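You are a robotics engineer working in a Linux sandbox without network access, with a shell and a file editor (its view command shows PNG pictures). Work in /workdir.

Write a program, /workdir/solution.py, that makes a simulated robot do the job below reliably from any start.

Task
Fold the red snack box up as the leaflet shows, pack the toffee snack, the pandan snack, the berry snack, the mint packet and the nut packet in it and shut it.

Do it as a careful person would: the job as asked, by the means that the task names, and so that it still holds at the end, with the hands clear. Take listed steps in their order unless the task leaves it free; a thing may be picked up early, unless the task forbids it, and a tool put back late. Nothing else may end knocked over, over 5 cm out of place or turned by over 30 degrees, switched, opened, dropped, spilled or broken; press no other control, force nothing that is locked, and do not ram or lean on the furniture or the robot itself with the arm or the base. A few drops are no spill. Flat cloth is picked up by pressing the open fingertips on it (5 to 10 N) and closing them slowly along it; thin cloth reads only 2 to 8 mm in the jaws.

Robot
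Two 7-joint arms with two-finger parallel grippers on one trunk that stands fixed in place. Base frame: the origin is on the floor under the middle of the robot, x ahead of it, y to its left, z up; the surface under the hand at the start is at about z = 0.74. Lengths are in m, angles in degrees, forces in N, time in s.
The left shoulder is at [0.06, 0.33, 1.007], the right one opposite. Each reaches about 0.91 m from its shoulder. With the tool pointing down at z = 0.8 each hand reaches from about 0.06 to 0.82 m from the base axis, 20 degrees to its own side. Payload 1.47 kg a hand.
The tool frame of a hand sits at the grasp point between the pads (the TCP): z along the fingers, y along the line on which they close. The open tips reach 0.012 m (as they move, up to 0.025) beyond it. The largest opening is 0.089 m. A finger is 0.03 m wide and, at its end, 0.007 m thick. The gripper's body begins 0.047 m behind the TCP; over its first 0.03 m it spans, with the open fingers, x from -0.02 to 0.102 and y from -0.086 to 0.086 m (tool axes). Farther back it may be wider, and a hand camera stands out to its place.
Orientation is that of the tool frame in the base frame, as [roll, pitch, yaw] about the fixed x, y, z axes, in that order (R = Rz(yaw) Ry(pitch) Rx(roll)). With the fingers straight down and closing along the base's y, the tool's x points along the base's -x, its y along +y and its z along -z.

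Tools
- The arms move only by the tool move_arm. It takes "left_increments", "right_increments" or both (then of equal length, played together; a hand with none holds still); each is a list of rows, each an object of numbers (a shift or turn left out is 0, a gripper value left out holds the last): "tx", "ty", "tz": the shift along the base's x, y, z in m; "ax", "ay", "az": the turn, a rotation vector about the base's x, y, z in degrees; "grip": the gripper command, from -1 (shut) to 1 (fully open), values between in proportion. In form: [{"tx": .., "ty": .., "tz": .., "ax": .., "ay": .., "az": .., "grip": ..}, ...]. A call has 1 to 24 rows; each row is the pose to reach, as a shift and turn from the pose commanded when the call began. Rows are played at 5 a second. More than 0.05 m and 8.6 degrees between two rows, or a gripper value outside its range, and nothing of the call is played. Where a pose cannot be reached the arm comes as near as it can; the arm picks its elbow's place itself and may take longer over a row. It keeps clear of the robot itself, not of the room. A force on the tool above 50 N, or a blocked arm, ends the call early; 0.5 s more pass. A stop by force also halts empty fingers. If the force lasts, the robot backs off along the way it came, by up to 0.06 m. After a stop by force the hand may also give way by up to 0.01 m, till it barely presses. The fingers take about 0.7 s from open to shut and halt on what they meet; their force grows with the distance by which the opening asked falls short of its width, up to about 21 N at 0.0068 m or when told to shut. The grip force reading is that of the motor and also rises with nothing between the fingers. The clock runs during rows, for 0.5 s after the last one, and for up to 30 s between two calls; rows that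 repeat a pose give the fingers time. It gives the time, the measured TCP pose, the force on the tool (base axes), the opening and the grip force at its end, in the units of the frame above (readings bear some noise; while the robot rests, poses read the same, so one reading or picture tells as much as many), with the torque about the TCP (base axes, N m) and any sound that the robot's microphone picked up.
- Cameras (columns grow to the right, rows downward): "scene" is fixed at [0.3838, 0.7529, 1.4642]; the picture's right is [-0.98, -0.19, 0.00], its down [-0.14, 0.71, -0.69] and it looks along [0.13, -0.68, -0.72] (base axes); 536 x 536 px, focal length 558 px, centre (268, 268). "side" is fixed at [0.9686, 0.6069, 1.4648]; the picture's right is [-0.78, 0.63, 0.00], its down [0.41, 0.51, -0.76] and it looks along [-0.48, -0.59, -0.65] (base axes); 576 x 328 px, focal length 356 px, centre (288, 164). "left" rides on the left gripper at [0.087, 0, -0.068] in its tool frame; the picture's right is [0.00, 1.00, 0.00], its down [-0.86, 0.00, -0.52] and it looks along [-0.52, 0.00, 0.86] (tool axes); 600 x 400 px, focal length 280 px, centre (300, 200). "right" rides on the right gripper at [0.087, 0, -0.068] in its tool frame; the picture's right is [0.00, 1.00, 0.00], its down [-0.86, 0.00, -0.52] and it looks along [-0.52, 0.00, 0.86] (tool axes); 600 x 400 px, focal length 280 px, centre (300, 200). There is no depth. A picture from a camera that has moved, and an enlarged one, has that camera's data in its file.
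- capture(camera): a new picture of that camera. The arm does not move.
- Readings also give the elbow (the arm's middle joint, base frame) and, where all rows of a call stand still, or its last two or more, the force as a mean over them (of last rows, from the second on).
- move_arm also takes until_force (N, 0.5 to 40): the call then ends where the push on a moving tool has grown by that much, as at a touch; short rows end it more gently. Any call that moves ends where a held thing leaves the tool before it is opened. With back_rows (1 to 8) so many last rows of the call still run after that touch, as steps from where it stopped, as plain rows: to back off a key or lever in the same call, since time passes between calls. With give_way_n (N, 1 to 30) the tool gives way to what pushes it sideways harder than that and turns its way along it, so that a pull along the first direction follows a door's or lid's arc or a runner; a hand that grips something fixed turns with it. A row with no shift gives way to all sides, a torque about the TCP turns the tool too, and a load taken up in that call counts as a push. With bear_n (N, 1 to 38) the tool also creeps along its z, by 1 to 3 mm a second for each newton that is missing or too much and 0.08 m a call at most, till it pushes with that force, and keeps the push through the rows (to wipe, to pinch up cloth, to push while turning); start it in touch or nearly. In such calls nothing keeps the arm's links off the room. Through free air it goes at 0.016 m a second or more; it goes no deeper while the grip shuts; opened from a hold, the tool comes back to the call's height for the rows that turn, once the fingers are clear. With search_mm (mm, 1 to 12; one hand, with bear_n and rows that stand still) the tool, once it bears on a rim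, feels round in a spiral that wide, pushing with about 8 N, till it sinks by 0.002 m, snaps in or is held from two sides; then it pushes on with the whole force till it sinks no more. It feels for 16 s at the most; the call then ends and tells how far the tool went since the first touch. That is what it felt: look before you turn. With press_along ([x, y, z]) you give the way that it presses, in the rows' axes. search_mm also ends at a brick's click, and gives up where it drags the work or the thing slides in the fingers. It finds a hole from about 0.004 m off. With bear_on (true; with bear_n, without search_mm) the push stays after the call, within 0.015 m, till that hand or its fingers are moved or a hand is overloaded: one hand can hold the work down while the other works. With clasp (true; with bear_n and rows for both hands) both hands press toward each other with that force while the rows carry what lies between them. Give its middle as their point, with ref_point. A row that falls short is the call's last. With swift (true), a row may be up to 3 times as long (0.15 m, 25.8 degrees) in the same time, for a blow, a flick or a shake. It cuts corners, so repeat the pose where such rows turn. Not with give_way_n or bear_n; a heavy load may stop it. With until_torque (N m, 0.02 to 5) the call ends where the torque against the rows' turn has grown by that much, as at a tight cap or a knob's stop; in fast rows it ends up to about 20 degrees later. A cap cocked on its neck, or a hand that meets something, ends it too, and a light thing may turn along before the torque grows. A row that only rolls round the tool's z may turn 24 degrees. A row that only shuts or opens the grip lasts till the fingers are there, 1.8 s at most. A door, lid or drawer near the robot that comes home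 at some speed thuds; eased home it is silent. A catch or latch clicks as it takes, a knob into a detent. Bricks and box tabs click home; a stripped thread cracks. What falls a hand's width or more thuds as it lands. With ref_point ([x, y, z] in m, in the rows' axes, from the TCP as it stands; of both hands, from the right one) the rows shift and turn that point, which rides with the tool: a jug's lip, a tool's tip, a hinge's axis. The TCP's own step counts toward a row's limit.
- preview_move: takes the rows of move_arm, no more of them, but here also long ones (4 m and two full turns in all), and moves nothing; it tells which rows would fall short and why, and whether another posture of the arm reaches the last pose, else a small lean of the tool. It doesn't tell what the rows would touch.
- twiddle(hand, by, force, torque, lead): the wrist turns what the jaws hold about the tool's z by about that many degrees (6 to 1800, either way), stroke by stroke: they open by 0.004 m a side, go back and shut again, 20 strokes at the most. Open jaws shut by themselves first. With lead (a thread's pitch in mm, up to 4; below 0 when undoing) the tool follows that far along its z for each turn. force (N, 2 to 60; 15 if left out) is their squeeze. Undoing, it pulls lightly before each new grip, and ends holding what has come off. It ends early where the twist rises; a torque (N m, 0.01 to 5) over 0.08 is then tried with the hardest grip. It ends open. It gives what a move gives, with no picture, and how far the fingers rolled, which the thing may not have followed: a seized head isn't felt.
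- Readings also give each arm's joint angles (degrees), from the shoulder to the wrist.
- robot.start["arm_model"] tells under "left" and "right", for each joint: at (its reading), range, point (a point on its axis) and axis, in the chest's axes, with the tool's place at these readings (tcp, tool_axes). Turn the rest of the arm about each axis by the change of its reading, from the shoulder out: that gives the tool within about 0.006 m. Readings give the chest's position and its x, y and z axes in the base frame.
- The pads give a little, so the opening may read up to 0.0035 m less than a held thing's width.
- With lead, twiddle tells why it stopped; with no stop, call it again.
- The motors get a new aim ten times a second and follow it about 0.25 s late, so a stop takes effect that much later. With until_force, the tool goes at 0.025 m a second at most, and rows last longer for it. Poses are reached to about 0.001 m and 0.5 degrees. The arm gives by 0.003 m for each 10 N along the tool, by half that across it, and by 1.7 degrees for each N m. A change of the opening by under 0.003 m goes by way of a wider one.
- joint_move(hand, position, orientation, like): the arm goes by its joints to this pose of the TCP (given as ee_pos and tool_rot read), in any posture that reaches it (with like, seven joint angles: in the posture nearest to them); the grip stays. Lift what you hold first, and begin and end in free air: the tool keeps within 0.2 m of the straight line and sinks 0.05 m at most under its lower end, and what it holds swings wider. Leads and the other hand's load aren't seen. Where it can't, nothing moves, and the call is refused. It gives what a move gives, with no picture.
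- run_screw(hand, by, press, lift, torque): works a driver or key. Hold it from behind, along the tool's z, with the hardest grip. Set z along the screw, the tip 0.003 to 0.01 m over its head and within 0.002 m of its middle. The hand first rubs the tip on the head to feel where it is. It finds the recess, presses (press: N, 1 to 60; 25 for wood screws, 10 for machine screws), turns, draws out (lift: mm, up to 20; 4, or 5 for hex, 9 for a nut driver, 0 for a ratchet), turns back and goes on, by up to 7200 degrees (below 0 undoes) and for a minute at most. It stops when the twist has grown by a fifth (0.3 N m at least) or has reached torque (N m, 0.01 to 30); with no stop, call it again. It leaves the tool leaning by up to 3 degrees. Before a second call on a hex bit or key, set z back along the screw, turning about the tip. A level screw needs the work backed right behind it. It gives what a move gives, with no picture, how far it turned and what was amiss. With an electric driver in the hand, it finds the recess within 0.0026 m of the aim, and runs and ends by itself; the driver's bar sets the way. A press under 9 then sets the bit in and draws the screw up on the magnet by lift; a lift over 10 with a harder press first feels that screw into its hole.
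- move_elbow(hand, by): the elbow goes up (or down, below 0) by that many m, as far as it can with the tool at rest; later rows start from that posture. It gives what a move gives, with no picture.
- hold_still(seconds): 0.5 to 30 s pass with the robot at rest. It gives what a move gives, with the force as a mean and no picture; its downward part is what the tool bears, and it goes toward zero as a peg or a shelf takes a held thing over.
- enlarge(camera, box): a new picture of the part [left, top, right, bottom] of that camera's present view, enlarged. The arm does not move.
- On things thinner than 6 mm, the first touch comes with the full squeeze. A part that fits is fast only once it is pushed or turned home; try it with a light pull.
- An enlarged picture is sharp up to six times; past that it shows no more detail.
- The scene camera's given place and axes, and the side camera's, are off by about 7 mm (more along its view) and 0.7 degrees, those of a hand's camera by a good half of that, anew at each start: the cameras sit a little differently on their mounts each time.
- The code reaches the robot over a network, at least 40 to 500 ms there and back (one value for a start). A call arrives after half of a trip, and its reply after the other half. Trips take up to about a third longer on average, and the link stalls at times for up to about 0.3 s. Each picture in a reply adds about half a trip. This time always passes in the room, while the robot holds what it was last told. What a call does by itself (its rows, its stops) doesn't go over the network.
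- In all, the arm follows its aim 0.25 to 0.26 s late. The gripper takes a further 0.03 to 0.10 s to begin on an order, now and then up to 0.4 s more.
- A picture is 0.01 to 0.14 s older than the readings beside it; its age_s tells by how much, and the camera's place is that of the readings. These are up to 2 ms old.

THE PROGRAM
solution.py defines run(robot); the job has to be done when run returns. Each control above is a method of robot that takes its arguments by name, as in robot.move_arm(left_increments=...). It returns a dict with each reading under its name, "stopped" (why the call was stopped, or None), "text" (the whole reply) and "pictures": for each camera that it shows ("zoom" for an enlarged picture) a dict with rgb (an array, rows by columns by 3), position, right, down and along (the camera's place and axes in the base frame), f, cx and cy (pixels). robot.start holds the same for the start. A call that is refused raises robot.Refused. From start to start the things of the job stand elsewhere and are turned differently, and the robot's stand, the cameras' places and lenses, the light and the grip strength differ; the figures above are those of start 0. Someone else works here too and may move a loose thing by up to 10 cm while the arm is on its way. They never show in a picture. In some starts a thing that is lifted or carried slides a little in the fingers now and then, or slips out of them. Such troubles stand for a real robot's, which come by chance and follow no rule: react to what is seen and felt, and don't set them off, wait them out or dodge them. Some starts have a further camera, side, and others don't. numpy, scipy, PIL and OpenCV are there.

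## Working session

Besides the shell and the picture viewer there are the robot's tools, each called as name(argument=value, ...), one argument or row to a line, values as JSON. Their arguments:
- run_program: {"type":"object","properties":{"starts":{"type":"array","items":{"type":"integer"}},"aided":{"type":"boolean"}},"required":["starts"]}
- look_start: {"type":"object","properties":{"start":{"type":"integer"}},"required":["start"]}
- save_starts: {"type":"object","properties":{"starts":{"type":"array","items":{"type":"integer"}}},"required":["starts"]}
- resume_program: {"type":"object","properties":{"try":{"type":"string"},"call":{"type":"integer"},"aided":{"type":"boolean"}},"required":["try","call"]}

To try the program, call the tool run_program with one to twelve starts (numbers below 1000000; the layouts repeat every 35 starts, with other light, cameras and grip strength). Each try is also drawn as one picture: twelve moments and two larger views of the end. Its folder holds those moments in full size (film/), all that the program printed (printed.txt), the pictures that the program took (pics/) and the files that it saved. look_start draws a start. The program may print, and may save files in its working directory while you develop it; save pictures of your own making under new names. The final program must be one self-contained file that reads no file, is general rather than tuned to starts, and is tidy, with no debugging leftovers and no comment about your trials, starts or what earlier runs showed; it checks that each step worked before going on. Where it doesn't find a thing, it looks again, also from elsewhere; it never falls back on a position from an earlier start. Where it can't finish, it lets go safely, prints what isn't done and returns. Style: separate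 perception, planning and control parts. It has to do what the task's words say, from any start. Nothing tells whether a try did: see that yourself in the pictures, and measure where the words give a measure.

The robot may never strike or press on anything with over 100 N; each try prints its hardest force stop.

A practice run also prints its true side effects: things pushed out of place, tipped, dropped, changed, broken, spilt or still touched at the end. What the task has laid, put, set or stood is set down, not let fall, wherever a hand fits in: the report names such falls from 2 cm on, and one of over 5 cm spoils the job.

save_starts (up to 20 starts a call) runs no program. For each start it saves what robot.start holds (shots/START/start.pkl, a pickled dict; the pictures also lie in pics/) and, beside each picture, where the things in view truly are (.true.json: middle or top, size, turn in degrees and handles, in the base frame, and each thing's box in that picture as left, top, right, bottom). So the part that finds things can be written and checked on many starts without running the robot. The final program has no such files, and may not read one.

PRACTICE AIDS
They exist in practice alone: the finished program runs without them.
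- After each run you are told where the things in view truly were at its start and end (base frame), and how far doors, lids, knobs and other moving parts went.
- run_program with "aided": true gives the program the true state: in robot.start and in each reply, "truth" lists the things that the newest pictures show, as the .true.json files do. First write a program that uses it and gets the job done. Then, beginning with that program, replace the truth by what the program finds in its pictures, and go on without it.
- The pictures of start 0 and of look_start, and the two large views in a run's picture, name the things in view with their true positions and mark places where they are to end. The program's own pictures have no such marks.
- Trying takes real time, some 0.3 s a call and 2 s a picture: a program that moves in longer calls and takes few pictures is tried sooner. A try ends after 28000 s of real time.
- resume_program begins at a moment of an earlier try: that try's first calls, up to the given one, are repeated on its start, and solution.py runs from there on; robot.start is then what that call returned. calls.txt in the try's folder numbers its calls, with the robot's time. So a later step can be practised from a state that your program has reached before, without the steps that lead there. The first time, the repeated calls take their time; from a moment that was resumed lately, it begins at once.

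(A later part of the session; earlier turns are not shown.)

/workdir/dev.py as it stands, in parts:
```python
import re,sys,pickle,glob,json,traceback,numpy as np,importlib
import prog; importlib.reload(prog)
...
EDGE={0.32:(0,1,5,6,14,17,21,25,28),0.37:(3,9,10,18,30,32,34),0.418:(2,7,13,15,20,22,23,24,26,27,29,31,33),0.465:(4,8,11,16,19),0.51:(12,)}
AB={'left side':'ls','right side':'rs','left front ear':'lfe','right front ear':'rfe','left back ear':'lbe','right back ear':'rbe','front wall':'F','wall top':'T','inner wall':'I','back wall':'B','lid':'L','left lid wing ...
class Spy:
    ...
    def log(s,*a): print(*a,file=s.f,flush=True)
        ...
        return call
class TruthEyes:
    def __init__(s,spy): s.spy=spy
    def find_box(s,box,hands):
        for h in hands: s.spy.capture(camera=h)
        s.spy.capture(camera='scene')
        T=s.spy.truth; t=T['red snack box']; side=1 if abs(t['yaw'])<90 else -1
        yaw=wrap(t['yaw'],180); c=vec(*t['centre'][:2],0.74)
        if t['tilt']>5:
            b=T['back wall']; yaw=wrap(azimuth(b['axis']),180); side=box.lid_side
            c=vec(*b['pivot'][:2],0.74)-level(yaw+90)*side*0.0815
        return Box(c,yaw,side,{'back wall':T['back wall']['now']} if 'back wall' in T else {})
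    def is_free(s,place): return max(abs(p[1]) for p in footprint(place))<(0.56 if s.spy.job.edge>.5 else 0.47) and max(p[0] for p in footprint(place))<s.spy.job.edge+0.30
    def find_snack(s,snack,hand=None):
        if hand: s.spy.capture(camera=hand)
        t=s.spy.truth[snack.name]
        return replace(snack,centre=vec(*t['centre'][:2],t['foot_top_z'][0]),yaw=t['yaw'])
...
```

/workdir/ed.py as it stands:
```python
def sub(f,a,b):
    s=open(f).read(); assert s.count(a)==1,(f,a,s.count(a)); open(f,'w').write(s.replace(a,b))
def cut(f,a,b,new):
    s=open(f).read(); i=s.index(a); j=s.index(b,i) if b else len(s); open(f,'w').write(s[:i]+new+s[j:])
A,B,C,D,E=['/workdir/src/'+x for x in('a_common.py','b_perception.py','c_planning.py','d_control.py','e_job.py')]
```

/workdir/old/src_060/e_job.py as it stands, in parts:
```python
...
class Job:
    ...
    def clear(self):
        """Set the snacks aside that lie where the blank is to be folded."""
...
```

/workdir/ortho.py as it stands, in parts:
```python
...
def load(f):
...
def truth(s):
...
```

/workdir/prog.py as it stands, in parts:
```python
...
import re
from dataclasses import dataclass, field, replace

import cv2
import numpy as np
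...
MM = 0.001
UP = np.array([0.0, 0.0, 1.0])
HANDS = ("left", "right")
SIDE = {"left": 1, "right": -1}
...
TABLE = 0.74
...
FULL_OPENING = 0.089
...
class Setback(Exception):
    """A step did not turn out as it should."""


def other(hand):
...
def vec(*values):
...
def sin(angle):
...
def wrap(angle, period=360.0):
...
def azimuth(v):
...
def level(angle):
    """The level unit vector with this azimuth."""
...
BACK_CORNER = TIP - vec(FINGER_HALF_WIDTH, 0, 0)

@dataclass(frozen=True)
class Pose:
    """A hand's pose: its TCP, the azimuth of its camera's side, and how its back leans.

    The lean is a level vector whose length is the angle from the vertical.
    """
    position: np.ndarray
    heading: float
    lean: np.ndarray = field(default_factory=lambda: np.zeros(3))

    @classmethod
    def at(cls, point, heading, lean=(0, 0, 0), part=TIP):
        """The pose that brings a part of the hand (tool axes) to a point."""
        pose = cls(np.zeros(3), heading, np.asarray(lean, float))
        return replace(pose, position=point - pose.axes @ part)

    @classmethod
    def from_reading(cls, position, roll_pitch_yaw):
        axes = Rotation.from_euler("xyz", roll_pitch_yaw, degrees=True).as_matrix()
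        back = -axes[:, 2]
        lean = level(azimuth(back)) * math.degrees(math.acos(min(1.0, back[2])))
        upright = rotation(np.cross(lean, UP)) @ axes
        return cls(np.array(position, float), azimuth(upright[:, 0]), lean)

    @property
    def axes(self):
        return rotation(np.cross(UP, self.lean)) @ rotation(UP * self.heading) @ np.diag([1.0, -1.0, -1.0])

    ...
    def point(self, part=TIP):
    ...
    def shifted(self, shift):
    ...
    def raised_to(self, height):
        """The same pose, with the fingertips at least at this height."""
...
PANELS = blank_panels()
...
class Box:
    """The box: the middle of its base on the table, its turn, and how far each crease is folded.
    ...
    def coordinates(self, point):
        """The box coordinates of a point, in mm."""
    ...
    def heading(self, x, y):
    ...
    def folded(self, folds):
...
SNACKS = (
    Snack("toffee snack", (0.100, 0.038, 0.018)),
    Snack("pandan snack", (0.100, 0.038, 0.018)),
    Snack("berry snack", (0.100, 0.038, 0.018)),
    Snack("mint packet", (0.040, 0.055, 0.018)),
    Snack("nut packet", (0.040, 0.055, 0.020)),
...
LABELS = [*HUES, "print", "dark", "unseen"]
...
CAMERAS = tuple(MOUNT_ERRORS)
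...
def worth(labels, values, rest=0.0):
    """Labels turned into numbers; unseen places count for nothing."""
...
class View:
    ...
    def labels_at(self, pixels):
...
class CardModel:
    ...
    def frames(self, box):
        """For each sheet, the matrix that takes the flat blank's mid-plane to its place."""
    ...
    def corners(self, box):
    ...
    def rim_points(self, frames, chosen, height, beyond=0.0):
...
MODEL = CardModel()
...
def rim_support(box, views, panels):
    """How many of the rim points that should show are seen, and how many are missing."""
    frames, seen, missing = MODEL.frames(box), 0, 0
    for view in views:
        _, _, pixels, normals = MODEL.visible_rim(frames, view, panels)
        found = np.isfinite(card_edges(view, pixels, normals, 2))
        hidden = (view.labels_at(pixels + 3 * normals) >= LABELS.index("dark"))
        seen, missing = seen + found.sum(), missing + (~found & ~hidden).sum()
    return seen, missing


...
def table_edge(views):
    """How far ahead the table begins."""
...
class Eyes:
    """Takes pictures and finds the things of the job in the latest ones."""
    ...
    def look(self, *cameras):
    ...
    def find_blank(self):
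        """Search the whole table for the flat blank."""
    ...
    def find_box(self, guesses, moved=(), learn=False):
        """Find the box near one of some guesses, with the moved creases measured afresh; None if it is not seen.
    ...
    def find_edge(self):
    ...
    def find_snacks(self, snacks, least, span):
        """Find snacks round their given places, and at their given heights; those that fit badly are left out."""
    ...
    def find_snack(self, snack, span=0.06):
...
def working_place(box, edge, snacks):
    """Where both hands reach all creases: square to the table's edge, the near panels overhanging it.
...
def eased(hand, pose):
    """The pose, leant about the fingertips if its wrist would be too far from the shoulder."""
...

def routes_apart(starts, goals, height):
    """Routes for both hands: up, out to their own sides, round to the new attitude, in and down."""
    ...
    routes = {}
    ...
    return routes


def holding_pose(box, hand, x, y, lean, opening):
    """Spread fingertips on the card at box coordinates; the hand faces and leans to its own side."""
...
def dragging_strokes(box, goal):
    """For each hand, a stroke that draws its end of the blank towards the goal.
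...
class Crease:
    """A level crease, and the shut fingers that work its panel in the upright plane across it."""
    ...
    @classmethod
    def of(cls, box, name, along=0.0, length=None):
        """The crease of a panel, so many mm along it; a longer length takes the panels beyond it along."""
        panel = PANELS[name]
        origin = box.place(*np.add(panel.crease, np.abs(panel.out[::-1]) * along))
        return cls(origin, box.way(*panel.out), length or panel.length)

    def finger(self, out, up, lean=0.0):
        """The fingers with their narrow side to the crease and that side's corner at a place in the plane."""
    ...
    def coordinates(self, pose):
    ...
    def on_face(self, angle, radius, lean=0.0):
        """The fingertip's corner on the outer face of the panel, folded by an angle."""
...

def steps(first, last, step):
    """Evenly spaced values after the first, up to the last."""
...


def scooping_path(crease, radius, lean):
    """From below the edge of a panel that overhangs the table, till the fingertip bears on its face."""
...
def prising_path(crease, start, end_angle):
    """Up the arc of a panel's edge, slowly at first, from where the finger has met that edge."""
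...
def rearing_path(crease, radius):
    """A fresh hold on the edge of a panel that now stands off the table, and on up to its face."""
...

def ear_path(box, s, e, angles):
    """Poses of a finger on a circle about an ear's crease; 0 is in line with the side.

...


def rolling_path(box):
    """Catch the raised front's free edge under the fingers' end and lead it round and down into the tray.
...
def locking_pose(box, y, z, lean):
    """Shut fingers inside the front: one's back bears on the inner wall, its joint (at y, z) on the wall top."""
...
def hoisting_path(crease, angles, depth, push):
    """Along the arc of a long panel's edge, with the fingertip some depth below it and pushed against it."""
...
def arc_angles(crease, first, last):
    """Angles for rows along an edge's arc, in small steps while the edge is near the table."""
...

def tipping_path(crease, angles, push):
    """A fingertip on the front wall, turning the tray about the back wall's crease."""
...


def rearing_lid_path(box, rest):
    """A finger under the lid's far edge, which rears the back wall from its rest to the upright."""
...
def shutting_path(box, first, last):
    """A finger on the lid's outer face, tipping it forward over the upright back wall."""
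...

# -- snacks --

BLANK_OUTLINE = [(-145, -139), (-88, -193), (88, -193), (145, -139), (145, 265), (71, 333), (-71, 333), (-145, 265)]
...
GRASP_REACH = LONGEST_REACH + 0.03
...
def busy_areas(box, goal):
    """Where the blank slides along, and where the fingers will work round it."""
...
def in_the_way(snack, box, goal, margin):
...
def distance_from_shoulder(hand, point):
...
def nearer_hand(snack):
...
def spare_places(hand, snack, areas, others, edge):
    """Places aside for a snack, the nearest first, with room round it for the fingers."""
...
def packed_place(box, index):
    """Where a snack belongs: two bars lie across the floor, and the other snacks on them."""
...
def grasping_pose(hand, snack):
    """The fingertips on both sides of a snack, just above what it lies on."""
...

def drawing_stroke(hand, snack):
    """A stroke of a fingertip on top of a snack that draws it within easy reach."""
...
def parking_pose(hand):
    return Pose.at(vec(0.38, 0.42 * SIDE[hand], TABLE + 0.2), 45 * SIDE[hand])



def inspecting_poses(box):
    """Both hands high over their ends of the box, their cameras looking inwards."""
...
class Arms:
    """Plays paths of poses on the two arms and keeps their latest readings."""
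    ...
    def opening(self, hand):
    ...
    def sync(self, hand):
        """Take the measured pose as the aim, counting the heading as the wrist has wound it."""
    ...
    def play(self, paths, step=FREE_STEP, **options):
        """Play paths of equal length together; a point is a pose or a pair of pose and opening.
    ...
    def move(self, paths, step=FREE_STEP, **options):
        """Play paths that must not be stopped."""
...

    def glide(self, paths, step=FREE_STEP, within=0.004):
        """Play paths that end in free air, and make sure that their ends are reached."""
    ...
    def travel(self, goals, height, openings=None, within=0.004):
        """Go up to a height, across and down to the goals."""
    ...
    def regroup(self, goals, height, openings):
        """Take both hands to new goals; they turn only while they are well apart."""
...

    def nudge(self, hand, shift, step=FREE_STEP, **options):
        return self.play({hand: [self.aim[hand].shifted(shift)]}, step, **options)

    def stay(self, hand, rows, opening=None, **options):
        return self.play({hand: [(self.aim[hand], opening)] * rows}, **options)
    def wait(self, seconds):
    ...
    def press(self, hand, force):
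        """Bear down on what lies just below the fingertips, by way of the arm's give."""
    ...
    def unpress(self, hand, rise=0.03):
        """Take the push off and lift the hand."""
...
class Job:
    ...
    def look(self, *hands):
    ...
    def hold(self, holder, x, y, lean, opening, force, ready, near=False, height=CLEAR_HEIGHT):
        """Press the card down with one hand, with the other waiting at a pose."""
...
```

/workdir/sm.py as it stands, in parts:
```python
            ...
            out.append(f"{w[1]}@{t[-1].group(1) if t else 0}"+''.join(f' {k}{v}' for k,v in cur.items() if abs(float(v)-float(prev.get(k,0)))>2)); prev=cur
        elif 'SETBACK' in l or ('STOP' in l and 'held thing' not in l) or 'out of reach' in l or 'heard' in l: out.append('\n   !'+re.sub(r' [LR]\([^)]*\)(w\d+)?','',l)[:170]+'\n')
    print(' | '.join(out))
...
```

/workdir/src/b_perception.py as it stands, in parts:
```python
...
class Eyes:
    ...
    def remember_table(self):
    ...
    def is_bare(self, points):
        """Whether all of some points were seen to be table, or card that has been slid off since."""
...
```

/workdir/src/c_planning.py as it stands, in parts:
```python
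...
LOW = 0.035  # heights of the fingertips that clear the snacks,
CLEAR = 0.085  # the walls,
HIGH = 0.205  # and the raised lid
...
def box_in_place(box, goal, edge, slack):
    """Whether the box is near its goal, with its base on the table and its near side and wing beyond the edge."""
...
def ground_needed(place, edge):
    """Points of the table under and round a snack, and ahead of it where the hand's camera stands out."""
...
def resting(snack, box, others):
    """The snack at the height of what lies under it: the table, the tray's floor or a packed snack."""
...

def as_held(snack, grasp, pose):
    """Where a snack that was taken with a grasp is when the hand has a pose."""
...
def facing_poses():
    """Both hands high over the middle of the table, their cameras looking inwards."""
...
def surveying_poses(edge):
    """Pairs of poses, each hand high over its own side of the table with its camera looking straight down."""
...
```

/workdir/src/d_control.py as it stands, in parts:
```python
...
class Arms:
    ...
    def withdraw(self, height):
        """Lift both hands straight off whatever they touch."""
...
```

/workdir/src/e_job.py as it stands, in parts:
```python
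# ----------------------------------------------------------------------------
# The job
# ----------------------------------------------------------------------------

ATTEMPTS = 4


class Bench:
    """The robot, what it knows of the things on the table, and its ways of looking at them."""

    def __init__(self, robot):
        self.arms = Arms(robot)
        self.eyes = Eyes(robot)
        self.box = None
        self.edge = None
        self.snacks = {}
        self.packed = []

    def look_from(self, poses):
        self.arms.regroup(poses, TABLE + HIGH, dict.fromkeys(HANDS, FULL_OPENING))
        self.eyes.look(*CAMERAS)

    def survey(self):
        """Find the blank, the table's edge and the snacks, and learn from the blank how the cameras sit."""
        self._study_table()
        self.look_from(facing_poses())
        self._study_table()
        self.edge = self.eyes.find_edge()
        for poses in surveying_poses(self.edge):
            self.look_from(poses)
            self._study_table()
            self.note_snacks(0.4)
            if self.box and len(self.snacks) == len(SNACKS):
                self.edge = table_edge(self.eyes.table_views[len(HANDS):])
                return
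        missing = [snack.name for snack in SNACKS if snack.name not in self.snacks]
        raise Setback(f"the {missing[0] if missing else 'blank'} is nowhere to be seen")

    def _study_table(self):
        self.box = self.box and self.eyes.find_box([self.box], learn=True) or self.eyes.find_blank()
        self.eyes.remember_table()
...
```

```bash
cd /workdir
cat > /tmp/e1.py <<'EOF'
import sys; sys.path.insert(0,'/workdir')
from ed import *
sub(A,'''    """A step did not turn out as it should."""
''','''    """A step did not turn out as it should, and may be tried again."""


class Hopeless(Exception):
    """The job cannot be finished."""
''')
sub(B,'''        hidden = (view.labels_at(pixels + 3 * normals) >= LABELS.index("dark"))
''','''        hidden = worth(view.labels_at(pixels + 3 * normals), dict.fromkeys(("table", "grey", "card", "brown", "print"), 1.0)) == 0
''')
sub(C,'''def routes_apart(''','''def clearing_height(box):
    """The height at which the fingertips clear all of the box."""
    return max(TABLE + CLEAR, np.vstack(MODEL.corners(box))[:, 2].max() + 0.04)


def passing_height(box, start, end):
    """The height at which the fingertips, and a snack in them, clear what lies along a straight way."""
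    rim = MODEL.rim_points(MODEL.frames(box), slice(None), np.zeros(len(MODEL.rim)))
    way, offsets = (end - start)[:2], (rim - start)[:, :2]
    shares = (offsets @ way / (way @ way + 1e-9)).clip(0, 1)
    near = np.linalg.norm(offsets - np.outer(shares, way), axis=1) < 0.1
    return max(TABLE + LOW, rim[near, 2].max(initial=0) + 0.03)


def routes_apart(''')
sub(C,'''def steps(first, last, step):''','''@dataclass(frozen=True)
class Bend:
    """How a short panel is bent up by one hand while the other holds the card down."""
    panel: str
    by_lid_hand: bool
    hold: tuple  # the box coordinates at which the other hand presses, and its force
    radius: float  # from the crease to the fingertip
    push: float  # against the edge of a panel that lies on the table; none where it overhangs
    overbend: float
    leans: tuple  # of the fingers, at the upright and at the overbend
    least: float  # the angle at which the panel must stay


SIDES = (Bend("near side", True, (35, 0, 20), 0.037, 0, 159, (12, 20), 77),
         Bend("far side", False, (-12, 0, 28), 0.040, 13, 155, (0, 15), 77))
LID_PANELS = (Bend("near wing", False, (30, 220, 20), 0.032, 0, 168, (12, 20), 86),
              Bend("far wing", True, (-15, 220, 28), 0.034, 14, 160, (0, 10), 86),
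              Bend("flap", True, (0, 190, 28), 0.034, 16, 120, (0, 0), 62))
EAR_OVERBEND = {"front": 120, "back": 127}
EAR_LEAST = 60
LOCKED_FRONT = {"front wall": 90, "wall top": 80, "inner wall": 99, "near side": 89, "far side": 89,
                "near front ear": 90, "far front ear": 90}
SHUT_LID = {"back wall": 88, "lid": 92, "near wing": 90, "far wing": 90, "flap": 90,
            "near back ear": 90, "far back ear": 90}


def steps(first, last, step):''')
cut(C,'def as_held(','def drawing_stroke','')
sub(C,'''45 * SIDE[hand])



def''','''45 * SIDE[hand])


def''')
sub(C,'''# -- snacks --
''','''def tucking_pose(box, y, z):
    """A fingertip in front of the lid's flap, which it guides in behind the front wall."""
    return Pose.at(box.place(0, y, z), box.heading(0, -1), box.way(0, -1) * 12, BACK_CORNER)


# -- snacks --
''')
open(E,'w').write('''# ----------------------------------------------------------------------------
# The job
# ----------------------------------------------------------------------------

ATTEMPTS = 4


class Bench:
    """The robot, what it knows of the things on the table, and its ways of looking at them."""

    def __init__(self, robot):
        self.arms = Arms(robot)
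        self.eyes = Eyes(robot)
        self.box = None
        self.edge = None
        self.snacks = {}
        self.packed = 0

    def look_from(self, poses):
        """Take pictures from poses high over the table, or from as near to them as the hands get."""
        try:
            self.arms.regroup(poses, TABLE + HIGH, dict.fromkeys(HANDS, FULL_OPENING))
        except Setback as setback:
            print(f"On the way to a look, {setback}.")
            self.arms.withdraw(TABLE + HIGH)
        self.eyes.look(*CAMERAS)

    def survey(self):
        """Find the blank, the table's edge and the snacks, and learn from the blank how the cameras sit."""
        self._study_table()
        self.look_from(facing_poses())
        self._study_table()
        self.edge = self.eyes.find_edge()
        for poses in surveying_poses(self.edge):
            self.look_from(poses)
            self._study_table()
            self.note_snacks(0.4)
            if self.box and len(self.snacks) == len(SNACKS):
                self.edge = table_edge(self.eyes.table_views[len(HANDS):])
                return
        missing = [snack.name for snack in SNACKS if snack.name not in self.snacks]
        raise Hopeless(f"the {missing[0] if missing else 'blank'} is nowhere to be seen")

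    def _study_table(self):
        self.box = self.box and self.eyes.find_box([self.box], learn=True) or self.eyes.find_blank()
        self.eyes.remember_table()

    def note_snacks(self, least, moved=0.0):
        """Take note of the loose snacks that the latest views show anywhere on the table."""
        sought = [replace(snack, centre=vec(self.edge + 0.2, 0, TABLE)) for snack in SNACKS]
        loose = [snack.name for snack in SNACKS[self.packed:]]
        for name, snack in self.eyes.find_snacks(sought, least, 0.75).items():
            known = self.snacks.get(name)
            plausible = name in loose and snack.centre[0] > self.edge - 0.05
            if plausible and (not known or np.linalg.norm((snack.centre - known.centre)[:2]) > moved):
                self.snacks[name] = snack

    def seek_snack(self, name):
        """Find a snack that is not where it was thought to be: from here, from over the box, then from all round."""
        self.snacks.pop(name, None)
        self.eyes.look(*CAMERAS)
        self.note_snacks(0.5, moved=0.03)
        for poses in (inspecting_poses(self.box), *surveying_poses(self.edge)):
            if name not in self.snacks:
                self.look_from(poses)
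                self.note_snacks(0.4, moved=0.03)
        if name not in self.snacks:
            raise Hopeless(f"the {name} is nowhere to be seen")
        self.snacks[name] = self.at_rest(self.snacks[name])

    def at_rest(self, snack):
        return resting(snack, self.box, [packed_place(self.box, index) for index in range(self.packed)])

    def inspect(self, guesses=None, moved=()):
        """Measure the box's place and its moved creases from above."""
        for poses in (inspecting_poses(self.box), facing_poses(), *surveying_poses(self.edge)):
            self.look_from(poses)
            box = self.eyes.find_box(guesses or [self.box], moved)
            if box:
                self.box = box
                return
        raise Hopeless("the box cannot be made out")

    def glance(self, hand):
        """Measure the box's place again, from where a hand is; it must not have moved far."""
        self.eyes.look(hand, "scene")
        box = self.eyes.find_box([self.box])
        if not box or np.linalg.norm(box.centre - self.box.centre) > 0.025:
            raise Setback("the box is not where it was")
        self.box = box

    def park(self, hand):
        pose = parking_pose(hand)
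        if np.linalg.norm(self.arms.aim[hand].position - pose.position) > 0.02:
            self.arms.travel({hand: pose}, TABLE + HIGH, within=0.01)


class Carrier:
    """Takes snacks and sets them down."""

    def __init__(self, bench):
        self.bench, self.arms, self.eyes = bench, bench.arms, bench.eyes
        self.hand = None
        self.held = None  # the snack in the hand, at the place where it was taken

    def pick(self, name):
        """Take a snack with the nearer hand, looking again on the way down to it."""
        bench, arms = self.bench, self.arms
        for _ in range(8):
            snack = bench.snacks[name]
            hand = self.hand = nearer_hand(snack)
            bench.park(other(hand))
            self._travel(grasping_pose(hand, snack).shifted(UP * 0.06), snack.size[1] + 0.022)
            seen = self._look_for(snack)
            if not seen:
                bench.seek_snack(name)
            elif np.linalg.norm(seen.centre - snack.centre) > 0.03:
                continue
            elif distance_from_shoulder(hand, seen.centre) > GRASP_REACH:
                self._draw_nearer(seen)
            elif self._grasp(seen):
                return
        raise Setback(f"the {name} cannot be grasped")

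    def _travel(self, pose, opening=None):
        height = passing_height(self.bench.box, self.arms.aim[self.hand].point(), pose.point())
        self.arms.travel({self.hand: pose}, height, opening)

    def _look_for(self, snack):
        self.eyes.look(self.hand)
        seen = self.eyes.find_snack(snack, 0.15)
        if seen:
            seen = self.bench.snacks[snack.name] = self.bench.at_rest(seen)
        return seen

    def _grasp(self, snack):
        """Put the fingers round a snack and, if it is seen between them, shut them. Tell whether it is held."""
        arms, hand, width = self.arms, self.hand, snack.size[1]
        grasp = grasping_pose(hand, snack)
        arms.glide({hand: [grasp.shifted(UP * 0.03)]}, within=0.003)
        if not arms.play({hand: [grasp]}, 0.005, until_force=8):
            seen = self._look_for(snack)
            if seen and lies_at(seen, snack, 0.01):
                arms.stay(hand, 1, opening=width - 0.01)
                if abs(arms.opening(hand) - width) < 0.005:
                    self.held, arms.carrying = snack, True
                    return True
        arms.move({hand: [(arms.aim[hand], width + 0.022), arms.aim[hand].raised_to(TABLE + CLEAR)]})
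        return False

    def _draw_nearer(self, snack):
        arms, hand = self.arms, self.hand
        start, end = drawing_stroke(hand, snack)
        arms.glide({hand: [(start.shifted(UP * 0.04), 0.0), start.shifted(UP * 0.006)]})
        arms.move({hand: [start.shifted(-UP * 0.003), end.shifted(-UP * 0.003)]}, 0.008)
        arms.move({hand: [end.shifted(UP * 0.04)]}, 0.02)
        self.bench.snacks[snack.name] = replace(snack, centre=snack.centre + end.position - start.position)

    def bring_over(self, place):
        """Carry the held snack to above a place."""
        pose = grasping_pose(self.hand, place)
        self._travel(pose.raised_to(passing_height(self.bench.box, place.centre, place.centre)))
        if not self._still_held():
            raise Setback(f"the {place.name} has slipped from the fingers")

    def set_down(self, place):
        """Lower the held snack till it touches, and let go."""
        arms, hand = self.arms, self.hand
        pose = grasping_pose(hand, place)
        arms.glide({hand: [pose.raised_to(arms.aim[hand].point()[2])]}, within=0.003)
        arms.play({hand: [pose]}, 0.005, until_force=8)
        if not self._still_held():
            raise Setback(f"the {place.name} has slipped from the fingers")
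        if arms.aim[hand].position[2] > pose.position[2] + 0.015:
            raise Setback(f"something is in the way of the {place.name}")
        self.held, arms.carrying = None, False
        self.bench.snacks[place.name] = place
        arms.stay(hand, 1, opening=place.size[1] + 0.01)
        arms.glide({hand: [arms.aim[hand].raised_to(TABLE + CLEAR)]})

    def lies_at(self, place):
        """Look whether the snack that was set down last lies at its place."""
        seen = self.bench.snacks[place.name] is place and self._look_for(place)
        return bool(seen) and lies_at(seen, place, 0.015)

    def _still_held(self):
        return self.arms.opening(self.hand) > self.held.size[1] - 0.007

    def give_up(self):
        """Put a held snack back where it was taken; if it has been lost, find where it lies."""
        snack = self.held
        if snack and self._still_held():
            self.bring_over(snack)
            self.set_down(snack)
        elif snack:
            self.held, self.arms.carrying = None, False
            self.bench.seek_snack(snack.name)


class Folder:
    """The handgrips that move and fold the card."""

    def __init__(self, bench):
        self.bench, self.arms = bench, bench.arms

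    @property
    def box(self):
        return self.bench.box

    def _take_up(self, goals, openings=None):
        self.arms.regroup(goals, clearing_height(self.box), {**dict.fromkeys(HANDS, 0.0), **(openings or {})})

    def _hold(self, holder, pose, force, ready, opening=0.0):
        """Press the card down with one hand, and measure its place with the other waiting at a pose."""
        self._take_up({holder: pose.shifted(UP * 0.003), other(holder): ready}, {holder: opening})
        self.arms.press(holder, force)
        self.bench.glance(other(holder))

    def drag(self, goal):
        """Draw the card by one stroke of the fingertips towards a goal."""
        arms = self.arms
        strokes = dragging_strokes(self.box, goal)
        self._take_up({**inspecting_poses(self.box), **{hand: path[0] for hand, path in strokes.items()}})
        arms.play({hand: path[1:] for hand, path in strokes.items()}, 0.007)
        arms.move({hand: [arms.aim[hand].shifted(UP * 0.06)] for hand in strokes}, 0.02)
        for hand in strokes:
            arms.sync(hand)

    # -- sides, wings and flap --

    def bend(self, bend, extra):
        """Raise a short panel and bend it past the upright, since the card springs back."""
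        arms = self.arms
        hand = self.box.lid_hand if bend.by_lid_hand else self.box.front_hand
        crease = Crease.of(self.box, bend.panel)
        x, y, force = bend.hold
        self._hold(other(hand), holding_pose(self.box, other(hand), x, y, 20, 0.0), force,
                   crease.finger(crease.length + 0.008, CLEAR, 0 if bend.push else 5))
        crease = Crease.of(self.box, bend.panel)
        if not bend.push:
            self._scoop(hand, crease, bend.radius)
        else:
            if self.box.folds[bend.panel] < 10:
                crease = self._prise(hand, crease, bend.push)
            arms.move({hand: rearing_path(crease, bend.radius)}, 0.005)
        last = bend.overbend + extra
        arms.move({hand: bending_path(crease, bend, steps(80, last, 6))})
        arms.wait(4)
        away = crease.finger(0.035, bend.radius, bend.leans[0])
        arms.move({hand: [*bending_path(crease, bend, steps(last, 95, 12)), away]}, 0.015)
        arms.glide({hand: [away.raised_to(TABLE + CLEAR)]})
        arms.unpress(other(hand), 0.01)

    def _scoop(self, hand, crease, radius):
        """Raise a panel that overhangs the table's edge."""
        path = scooping_path(crease, radius, 10)
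        beside = path[0].shifted(crease.out * 0.024)
        self.arms.glide({hand: [beside.shifted(UP * 0.05)]})
        self.arms.glide({hand: [beside]}, 0.012, within=0.002)
        self.arms.move({hand: path}, 0.006)

    def _prise(self, hand, crease, push):
        """Crease a panel that lies on the table by the friction of a finger pushed against its edge."""
        crease = self._meet_edge(hand, crease)
        start = crease.finger(crease.length - 0.0035, -0.002, -1)
        self.arms.move({hand: [start]})
        self.arms.move({hand: prising_path(crease, start, 35)}, bear_n=push, press_along=(-crease.out).tolist())
        self.arms.sync(hand)
        return crease

    def _meet_edge(self, hand, crease):
        """Feel along the table for a flat panel's edge, and correct the places of the box and the crease by it."""
        arms = self.arms

        def beyond(distance, height=-0.002):
            return crease.finger(crease.length + distance, height, -1)

        arms.glide({hand: [beyond(0.008, 0.02), beyond(0.008, 0.003)]}, within=0.002)
        arms.sync(hand)
        arms.move({hand: [beyond(0.008)]}, 0.0012)
        for depth in (0.004, 0.0065, 0.009, 0.0115):
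            arms.move({hand: [beyond(-depth)]}, 0.0012)
            if arms.force(hand) @ crease.out > 4.5 + 0.6 * max(3.0, arms.force(hand)[2]):
                error = crease.out * (crease.coordinates(arms.pose(hand))[0] + 0.001 - crease.length)
                self.bench.box = replace(self.box, centre=self.box.centre + error)
                return replace(crease, origin=crease.origin + error)
        raise Setback("the finger does not find the card's edge")

    # -- ears --

    def turn_ears(self, end, extra):
        """Swing the two ears at the front or the back end inwards."""
        arms = self.arms
        e, last = 1 if end == "back" else -1, EAR_OVERBEND[end] + extra
        hand, holder = (self.box.lid_hand, self.box.front_hand)[::e]
        self._hold(holder, holding_pose(self.box, holder, 0, -50 * e, 12, 0.07), 25,
                   ear_path(self.box, -1, e, [-50])[0].raised_to(TABLE + CLEAR), 0.07)
        for name, s in (("near", -1), ("far", 1)):
            if self.box.folds[f"{name} {end} ear"] < EAR_LEAST:
                there, back = ([eased(hand, pose) for pose in ear_path(self.box, s, e, angles)]
                               for angles in ([-65, *steps(-65, last, 10)], steps(last, 35, 15)))
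                arms.travel({hand: there[0]}, TABLE + 0.08)
                arms.move({hand: there})
                arms.wait(3)
                arms.move({hand: back})
                arms.glide({hand: [back[-1].raised_to(TABLE + 0.08)]})
        arms.unpress(holder)

    # -- the front --

    def lock_front(self):
        """Raise the front wall, roll its inner wall over the ears and press the tabs home."""
        arms, hand, holder = self.arms, self.box.front_hand, self.box.lid_hand
        ready = Crease.of(self.box, "front wall").finger(0.12, CLEAR).raised_to(clearing_height(self.box))
        self._hold(holder, holding_pose(self.box, holder, 0, 35, 20, 0.0), 24, ready)
        if self.box.folds["inner wall"] < 80:
            self._hoist(hand, Crease.of(self.box, "front wall", length=0.1115))
            for pose in rolling_path(self.box):
                arms.move({hand: [pose]}, 0.005)
            if arms.force(hand) @ self.box.way(0, 1) < 1:
                raise Setback("the finger has lost the inner wall")
        else:
            arms.glide({hand: [locking_pose(self.box, -45, 128, 0), locking_pose(self.box, -45, 71, 0)]})
        arms.move({hand: [locking_pose(self.box, -59, 71, 0)]})
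        again = (56, 60, 64, 68)
        locked = any(self._press_home(hand, *manner) for manner in ((7, 14, ()), (10, 19, again), (10, 23, again)))
        arms.move({hand: [locking_pose(self.box, *where) for where in ((-58, 65, 3), (-45, 68, 0), (-45, 128, 0))]}, 0.01)
        arms.unpress(holder)
        if not locked:
            raise Setback("the tabs do not click home")

    def _hoist(self, hand, crease):
        """Raise a long panel: by friction till it stands off the table by itself, then with a deeper hold."""
        arms = self.arms
        if self.box.folds["front wall"] < 12:
            crease = self._meet_edge(hand, crease)
            arms.move_by_turns(hand, hoisting_path(crease, arc_angles(crease, 0, 45), 0.002, 0.0045), 6)
            arms.wait(1.5)
            arms.move({hand: [*hoisting_path(crease, steps(45, 33, 3), 0.002, 0.002),
                              crease.finger(crease.length + 0.01, crease.length * sin(30))]}, 0.02)
        arms.move({hand: [crease.finger(crease.length + 0.01, 0.01)]}, 0.02)
        path = hoisting_path(crease, arc_angles(crease, math.degrees(0.019 / crease.length), 80), 0.016, 0.0025)
        arms.move({hand: [path[0].shifted(crease.out * 0.008), path[0]]}, 0.004)
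        arms.move_by_turns(hand, path, 6)

    def _press_home(self, hand, lean, push, rising):
        """Keep the inner wall pushed against the ears and press the wall top down; tell whether the tabs click."""
        arms, box = self.arms, self.box
        clicks, y = arms.clicks, -68
        for z in (*rising, 61, 54, *range(48, 22, -3)):
            arms.move({hand: [locking_pose(box, y, z, lean)]}, 0.003)
            force = arms.force(hand)
            if force[2] > 35 or (force[2] > 29 and arms.clicks > clicks):
                break
            y -= np.clip((push - force @ box.way(0, 1)) / 2, -2, 4)
        return arms.clicks > clicks

    # -- the back wall and the lid --

    def tip_tray(self):
        """Fold the back wall's crease by holding that wall down and tipping the tray up against it."""
        arms, hand, holder = self.arms, self.box.front_hand, self.box.lid_hand
        self._hold(holder, Pose.at(self.box.place(0, 107, 6.7), self.box.heading(1, 0), self.box.way(0, 1) * 35), 22,
                   tray_crease(self.box).finger(0.175, CLEAR, 8))
        crease, first = tray_crease(self.box), self.box.folds["back wall"]
        path = tipping_path(crease, [first, first + 1, first + 2.5, *steps(first + 2.5, 86, 3)], 0.006)
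        arms.glide({hand: [path[0].shifted(crease.out * 0.014)]}, within=0.002)
        arms.move({hand: path[:1]}, 0.002)
        arms.move({hand: path})
        arms.wait(5)
        arms.move({hand: tipping_path(crease, [86, *steps(86, 32, 6)], 0.006) + tipping_path(crease, [42], -0.03)})
        arms.glide({hand: [arms.aim[hand].raised_to(TABLE + 0.2)]})
        arms.unpress(holder, 0.005)
        arms.glide({holder: [arms.aim[holder].shifted(self.box.way(0, 0.1, 0.1))]})

    def stand_up(self):
        """Ease the tipped tray down till it falls to its base, which raises the lid."""
        arms, box, hand = self.arms, self.box, self.box.front_hand
        above, inside, ahead = (Pose.at(box.place(0, y, z), box.heading(0, -1)) for y, z in ((75, 205), (75, 100), (-50, 95)))
        self.bench.park(box.lid_hand)
        arms.glide({hand: [(above, 0.0), inside]}, 0.015)
        arms.move({hand: [ahead]}, 0.005)
        arms.wait(1)

    def shut(self):
        """Rear the back wall, tip the lid over, guide its flap in with the other hand and press it down."""
        arms, box = self.arms, self.box
        hand, holder = box.lid_hand, box.front_hand
        path = rearing_lid_path(box, min(38, box.folds["back wall"])) + shutting_path(box, 90, 150)
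        on_front = Pose.at(box.place(0, -83, 54.5), box.heading(0, -1), box.way(0, -1) * 20)
        self._take_up({holder: on_front.shifted(UP * 0.003), hand: path[0].shifted(box.way(0, 0.03))})
        arms.press(holder, 12)
        arms.move_by_turns(hand, path, 4)
        arms.unpress(holder, 0.01)
        arms.glide({holder: [tucking_pose(box, -110, 75)]})
        arms.move({hand: shutting_path(box, 150, 160)}, 0.005)
        arms.move({holder: [tucking_pose(box, y, z) for y, z in ((-85, 68), (-75, 65), (-66, 64))]}, 0.004)
        arms.move({hand: shutting_path(box, 160, 166)}, 0.003)
        arms.move({holder: [tucking_pose(box, -110, 75)]}, 0.006)
        arms.glide({holder: [tucking_pose(box, -150, 110)]})
        for first in (166, 172, 177, 180, 183):
            arms.move({hand: shutting_path(box, first, first + 4)}, 0.003)
            if arms.force(hand)[2] > 6:
                break
        arms.wait(2)
        arms.unpress(hand, 0.016)

    def push_back(self, way):
        """Push the shut box away from the table's edge."""
        box, hand = self.box, self.box.lid_hand
        start, end = (Pose.at(box.place(x, 0, 25), box.heading(-1, 0), part=BACK_CORNER) for x in (-110, -93 + way / MM))
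        self.bench.park(other(hand))
        self.arms.travel({hand: start}, clearing_height(box), 0.0)
        self.arms.move({hand: [end, end.shifted(box.way(-0.01, 0))]}, 0.005)


class Job:
    """The steps of the job in the leaflet's order. Each is tried till a look shows that it has worked."""

    def __init__(self, robot):
        self.bench = Bench(robot)
        self.carrier = Carrier(self.bench)
        self.folder = Folder(self.bench)
        self.goal = None

    def plan(self):
        return [
            ("find the things", self.bench.survey),
            ("bring the blank to the table's edge", self.lay_out),
            *((f"fold the {bend.panel} up", partial(self.fold_panel, bend)) for bend in SIDES),
            *((f"fold the {end} ears in", partial(self.fold_ears, end)) for end in EAR_OVERBEND),
            ("fold and lock the front wall", self.fold_front),
            ("fold the back wall up", self.fold_back_wall),
            *((f"fold the lid's {bend.panel} in", partial(self.fold_panel, bend)) for bend in LID_PANELS),
            ("stand the tray on its base", self.stand_tray),
            *((f"pack the {snack.name}", partial(self.pack, index)) for index, snack in enumerate(SNACKS)),
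            ("shut the lid", self.shut_lid),
            ("leave the box wholly on the table", self.tidy_up),
        ]

    def succeeds(self, action, *arguments):
        """Run an action; after a setback, get the hands free and clear again."""
        try:
            action(*arguments)
            return True
        except Setback as setback:
            print(f"Setback: {setback}.")
            self.let_go()
            return False

    def let_go(self):
        for _ in range(ATTEMPTS):
            try:
                self.carrier.give_up()
                self.bench.arms.withdraw(TABLE + HIGH)
                return
            except Setback as setback:
                print(f"While letting go: {setback}.")

    @staticmethod
    def attempts(failure, count=ATTEMPTS):
        yield from range(count)
        raise Hopeless(failure)

    # -- making room --

    def lay_out(self):
        self.goal = working_place(self.bench.box, self.bench.edge, self.bench.snacks.values())
        self.arrange(slack=0.0)

    def arrange(self, slack=0.01):
        """See to it that the box lies at the working place, with no snack in the way."""
        bench = self.bench
        for _ in self.attempts("the box cannot be brought to the table's edge", 16):
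            bench.note_snacks(0.6, moved=0.025)
            strays = [snack for snack in bench.snacks.values() if in_the_way(snack, bench.box, self.goal, 0.008)]
            if strays:
                for snack in strays:
                    self.succeeds(self.set_aside, snack.name)
                bench.inspect()
            elif not box_in_place(bench.box, self.goal, bench.edge, slack):
                self.succeeds(self.folder.drag, self.goal)
                bench.inspect()
            else:
                return

    def set_aside(self, name):
        bench, carrier = self.bench, self.carrier
        carrier.pick(name)
        others = [snack for snack in bench.snacks.values() if snack.name != name]
        places = spare_places(carrier.hand, carrier.held, busy_areas(bench.box, self.goal), others, bench.edge)
        place = next((place for place in places if bench.eyes.is_bare(ground_needed(place, bench.edge))), None)
        if not place:
            raise Hopeless(f"there is no room to set the {name} aside")
        carrier.bring_over(place)
        carrier.set_down(place)
        if not carrier.lies_at(place):
            bench.seek_snack(name)

    # -- folding --

    def fold_panel(self, bend):
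        bench = self.bench
        for attempt in self.attempts(f"the {bend.panel} does not stay up"):
            self.arrange()
            self.succeeds(self.folder.bend, bend, 5 * (bench.box.folds[bend.panel] > 45))
            bench.inspect(moved=[bend.panel])
            if bench.box.folds[bend.panel] > bend.least:
                return

    def fold_ears(self, end):
        bench = self.bench
        ears = [f"near {end} ear", f"far {end} ear"]
        for attempt in self.attempts(f"the {end} ears do not stay in"):
            self.arrange()
            self.succeeds(self.folder.turn_ears, end, 5 * attempt)
            bench.inspect(moved=[*ears, "near side", "far side"])
            if all(bench.box.folds[ear] > EAR_LEAST for ear in ears):
                return

    def fold_front(self):
        bench = self.bench
        for _ in self.attempts("the front wall does not lock"):
            self.arrange()
            clicks = bench.arms.clicks
            self.succeeds(self.folder.lock_front)
            if bench.arms.clicks > clicks:
                bench.inspect([bench.box.folded(LOCKED_FRONT)], ["front wall"])
                if bench.box.folds["front wall"] > 80:
                    bench.box = bench.box.folded(LOCKED_FRONT)
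                    return
            unlocked = [bench.box.folded({"wall top": top, "inner wall": inner}) for top, inner in ((0, 0), (35, 50), (65, 105))]
            bench.inspect(unlocked, ["front wall", "inner wall"])

    def fold_back_wall(self):
        bench = self.bench
        for _ in self.attempts("the back wall does not stay folded"):
            self.arrange()
            self.succeeds(self.folder.tip_tray)
            bench.inspect([replace(bench.box, tipped=tipped) for tipped in (True, False)], ["back wall"])
            if bench.box.folds["back wall"] > 26:
                return

    def stand_tray(self):
        bench = self.bench
        for _ in self.attempts("the tray does not stand"):
            self.succeeds(self.folder.stand_up)
            bench.inspect([replace(bench.box, tipped=tipped) for tipped in (False, True)], ["back wall"])
            if not bench.box.tipped:
                return

    # -- packing and shutting --

    def pack(self, index):
        for _ in self.attempts(f"the {SNACKS[index].name} does not get to its place", 6):
            if self.succeeds(self.put_in_tray, index):
                self.bench.packed += 1
                return
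            self.bench.inspect()

    def put_in_tray(self, index):
        bench, carrier = self.bench, self.carrier
        carrier.pick(SNACKS[index].name)
        carrier.bring_over(packed_place(bench.box, index))
        bench.glance(carrier.hand)
        place = packed_place(bench.box, index)
        carrier.set_down(place)
        if not carrier.lies_at(place):
            raise Setback(f"the {place.name} does not lie at its place")

    def shut_lid(self):
        bench = self.bench
        bench.inspect(moved=["back wall"])
        for _ in self.attempts("the lid does not stay shut"):
            self.succeeds(self.folder.shut)
            ajar = [bench.box.folded({"back wall": angle}) for angle in (40, 55, 70)]
            bench.inspect([bench.box.folded(SHUT_LID), *ajar], ["lid"])
            if bench.box.folds["back wall"] + bench.box.folds["lid"] > 174:
                return

    def tidy_up(self):
        bench = self.bench
        for _ in self.attempts("the box still overhangs the table's edge"):
            overhang = bench.edge - min(bench.box.place(-93, y)[0] for y in (-83, 83))
            if overhang < 0:
                return
            self.succeeds(self.folder.push_back, overhang + 0.02)
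            bench.inspect()


def run(robot):
    job = Job(robot)
    plan = job.plan()
    try:
        while plan:
            plan[0][1]()
            print(f"Done: {plan.pop(0)[0]}.")
    except Hopeless as reason:
        job.let_go()
        print(f"Given up, since {reason}. Not done: {'; '.join(title for title, _ in plan)}.")
''')
sub(A,'''from dataclasses import dataclass, field, replace
''','''from dataclasses import dataclass, field, replace
from functools import partial
''')
sub(C,'''def ear_path(''','''def bending_path(crease, bend, angles):
    """The fingertip on a raised panel's face, leaning the more the farther it is bent."""
    return [crease.on_face(angle, bend.radius, np.interp(angle, [80, bend.overbend], bend.leans)) for angle in angles]


def ear_path(''')
sub(C,'''def tipping_path(''','''def tray_crease(box):
    """The back wall's crease, with the whole tray as its panel."""
    return Crease(box.place(0, 81.5), box.way(0, -1), 0.1645)


def tipping_path(''')
sub(C,'''    def of(cls, box, name, along=0.0, length=None):
        """The crease of a panel, so many mm along it; a longer length takes the panels beyond it along."""
        panel = PANELS[name]
        origin = box.place(*np.add(panel.crease, np.abs(panel.out[::-1]) * along))
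        return cls(origin, box.way(*panel.out), length or panel.length)''','''    def of(cls, box, name, length=None):
        """The crease of a panel; a longer length takes the panels beyond it along."""
        panel = PANELS[name]
        return cls(box.place(*panel.crease), box.way(*panel.out), length or panel.length)''')
sub(D,'''    def glide(self''','''    def move_by_turns(self, hand, path, count):
        """Play a path a few poses at a time; in the pauses the arm catches up and the card settles."""
        for first in range(0, len(path), count):
            self.move({hand: path[first:first + count]})

    def glide(self''')
cut(D,'    def nudge(','    def stay(','')
EOF
python /tmp/e1.py && python build.py && python -c "import prog" && python -m pyflakes prog.py; grep -n "path\[:12:-2\]" old/src_060/e_job.py; python -c "
from prog import *
print([0,1,2.5,*steps(2.5,86,3)][:12:-2])"
```

```text
263:        arms.move({hand: [*path[:12:-2], *tipping_path(crease(), [42], -0.03)]})
[np.float64(86.0), np.float64(80.03571428571429), np.float64(74.07142857142857), np.float64(68.10714285714286), np.float64(62.142857142857146), np.float64(56.17857142857143), np.float64(50.214285714285715), np.float64(44.25), np.float64(38.285714285714285)]
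python3.13: No module named pyflakes
```

```bash
cd /workdir && sed -i 's/\[86, \*steps(86, 32, 6)\]/[86, *steps(86, 38, 6)]/' src/e_job.py && cat > /tmp/e2.py <<'EOF'
import sys; sys.path.insert(0,'/workdir')
from ed import *
cut('/workdir/dev.py','class TruthEyes:',None,'''KEYS='survey layout nside fside fears bears front back nwing fwing flap stand p0 p1 p2 p3 p4 shut tidy'.split()
def true_box(T):
    t=T['red snack box']; side=1 if abs(t['yaw'])<90 else -1
    yaw=wrap(t['yaw'],180); c=vec(*t['centre'][:2],0.74); tipped=t['tilt']>5
    if tipped and 'back wall' in T:
        b=T['back wall']; yaw=wrap(azimuth(b['axis']),180); c=vec(*b['pivot'][:2],0.74)-level(yaw+90)*side*0.0815
    n,f=('left','right')[::side]; F=dict.fromkeys(PANELS,0.0)
    for k in PANELS:
        tn={'flap':'lid flap'}.get(k,k.replace('wing','lid wing').replace('near',n).replace('far',f))
        if tn in T and 'now' in T[tn]: F[k]=T[tn]['now']
    return Box(c,yaw,side,F,tipped)
def watch(spy,job):
    eyes=job.bench.eyes; fb=eyes.find_box; fs=eyes.find_snack; ff=eyes._fit; shares=[]
    def _fit(*a):
        r=ff(*a); shares.append(f'{r.seen}/{r.missing}'); return r
    def find_box(guesses,moved=(),learn=False):
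        shares.clear(); t0=time.process_time(); b=fb(guesses,moved,learn); line=f'  box {" ".join(shares)} {time.process_time()-t0:.1f}s'
        if b is None: line+=' NONE'
        else:
            line+=f' at({b.centre[0]:.3f},{b.centre[1]:.3f},{b.yaw:.1f}){"T" if b.tipped else ""}'
            if 'red snack box' in spy.truth and spy.aided:
                t=true_box(spy.truth); d=t.coordinates(b.centre); line+=f' err({d[0]:.1f},{d[1]:.1f},{b.yaw-t.yaw:.1f})'
                bad=max(abs(d[0]),abs(d[1]))>3 or abs(b.yaw-t.yaw)>1.5 or t.tipped!=b.tipped or any(abs(b.folds[n]-t.folds[n])>5 for n in moved)
                line+=''.join(f' {n}={b.folds[n]:.0f}/{t.folds[n]:.0f}' for n in moved)+' BAD'*bool(bad)
            else: line+=''.join(f' {n}={b.folds[n]:.0f}' for n in moved)
        spy.log(line); return b
    def find_snack(snack,span=0.06):
        k=fs(snack,span); line=f'  snack {snack.name} '+('NONE' if k is None else f'({k.centre[0]:.3f},{k.centre[1]:.3f},{k.yaw:.0f})')
        if k is not None and spy.aided and snack.name in spy.truth:
            t=spy.truth[snack.name]; d=(k.centre[:2]-t['centre'][:2])*1000; a=wrap(k.yaw-t['yaw'],180)
            line+=f' err({d[0]:.1f},{d[1]:.1f},{a:.0f})'+' BAD'*bool(np.abs(d).max()>5 or abs(a)>6)
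        spy.log(line); return k
    eyes.find_box=find_box; eyes.find_snack=find_snack; eyes._fit=_fit
    prog.print=lambda *a: spy.log('PRINT',*a)
def run(robot,at=None,to=None,first=None,exp=None):
    import os
    spy=Spy(robot); spy.aided=bool(robot.start.get('truth')); start=os.getcwd().split('start')[-1].split('_')[0]; ph=list(KEYS)
    if at:
        r,p=at.split(':'); d=glob.glob(f'/workdir/runs/{int(r):03d}_start{start}')[0]; st=pickle.load(open(d+f'/state_{p}.pkl','rb'))
        spy.start={**robot.start,'pictures':pickle.load(open(f'/workdir/shots/0/start.pkl','rb'))['pictures']}
        if 'left_ee_pos' not in spy.start: spy.start.update(st['reading'])
    job=Job(spy); spy.job=job.bench; bench=job.bench; watch(spy,job)
    if at:
        bench.__dict__.update(st['bench']); job.goal=st['goal']; bench.arms.aim=st['aim']; bench.arms.reading=st['reading']; bench.eyes.__dict__.update(st['eyes'])
        bench.eyes.table_views=pickle.load(open(st['table'],'rb')); table=st['table']; bench.eyes.views=[]
        spy.calls=st['calls']; spy.truth={**st['truth'],**spy.truth}; spy.shown=st['shown']
        ph=ph[ph.index(first):] if first else ph[ph.index(p)+1:]
    plan=dict(zip(KEYS,job.plan()))
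    try:
        for p in ph if not exp or to else []:
            plan[p][1]()
            spy.log('==',p,' '.join(f"{AB[n]}={t['now']:.0f}" for n,t in spy.truth.items() if 'now' in t and abs(t['now'])>3))
            if p=='survey':
                table=os.getcwd()+'/table.pkl'; pickle.dump(bench.eyes.table_views,open(table,'wb')); layout=int(start)%35
                spy.log('  edge',round(bench.edge,3),[e for e in EDGE if layout in EDGE[e]][0],{n:(k.centre[:2].round(3).tolist(),round(k.yaw)) for n,k in bench.snacks.items()})
            rd={k:v for k,v in bench.arms.reading.items() if k!='pictures'}
            pickle.dump(dict(bench={k:v for k,v in bench.__dict__.items() if k not in('arms','eyes')},goal=job.goal,aim=bench.arms.aim,reading=rd,calls=spy.calls,truth=spy.truth,shown=spy.shown,
                             table=table,eyes=dict(mounts=bench.eyes.mounts,wood=bench.eyes.wood)),open(f'state_{p}.pkl','wb'))
            if p==to: break
        if exp:
            import exps; importlib.reload(exps); getattr(exps,exp)(job,spy)
    except (Hopeless,Setback) as e:
        print('GIVEN UP',repr(e)); spy.log('SETBACK given up',repr(e)); job.let_go()
    except Exception: spy.log('SETBACK crash',traceback.format_exc()); print(traceback.format_exc()[-600:])
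''')
sub('/workdir/dev.py','import re,sys,','import re,sys,time,')
sub('/workdir/sm.py',"elif 'SETBACK' in l or","elif 'SETBACK' in l or 'PRINT' in l or 'BAD' in l or 'NONE' in l or")
sub('/workdir/sm.py'," or 'heard' in l:"," or ('heard' in l and 'click' not in l):")
EOF
python /tmp/e2.py && python build.py && python -c "import dev"
```

```text
(no output)
```

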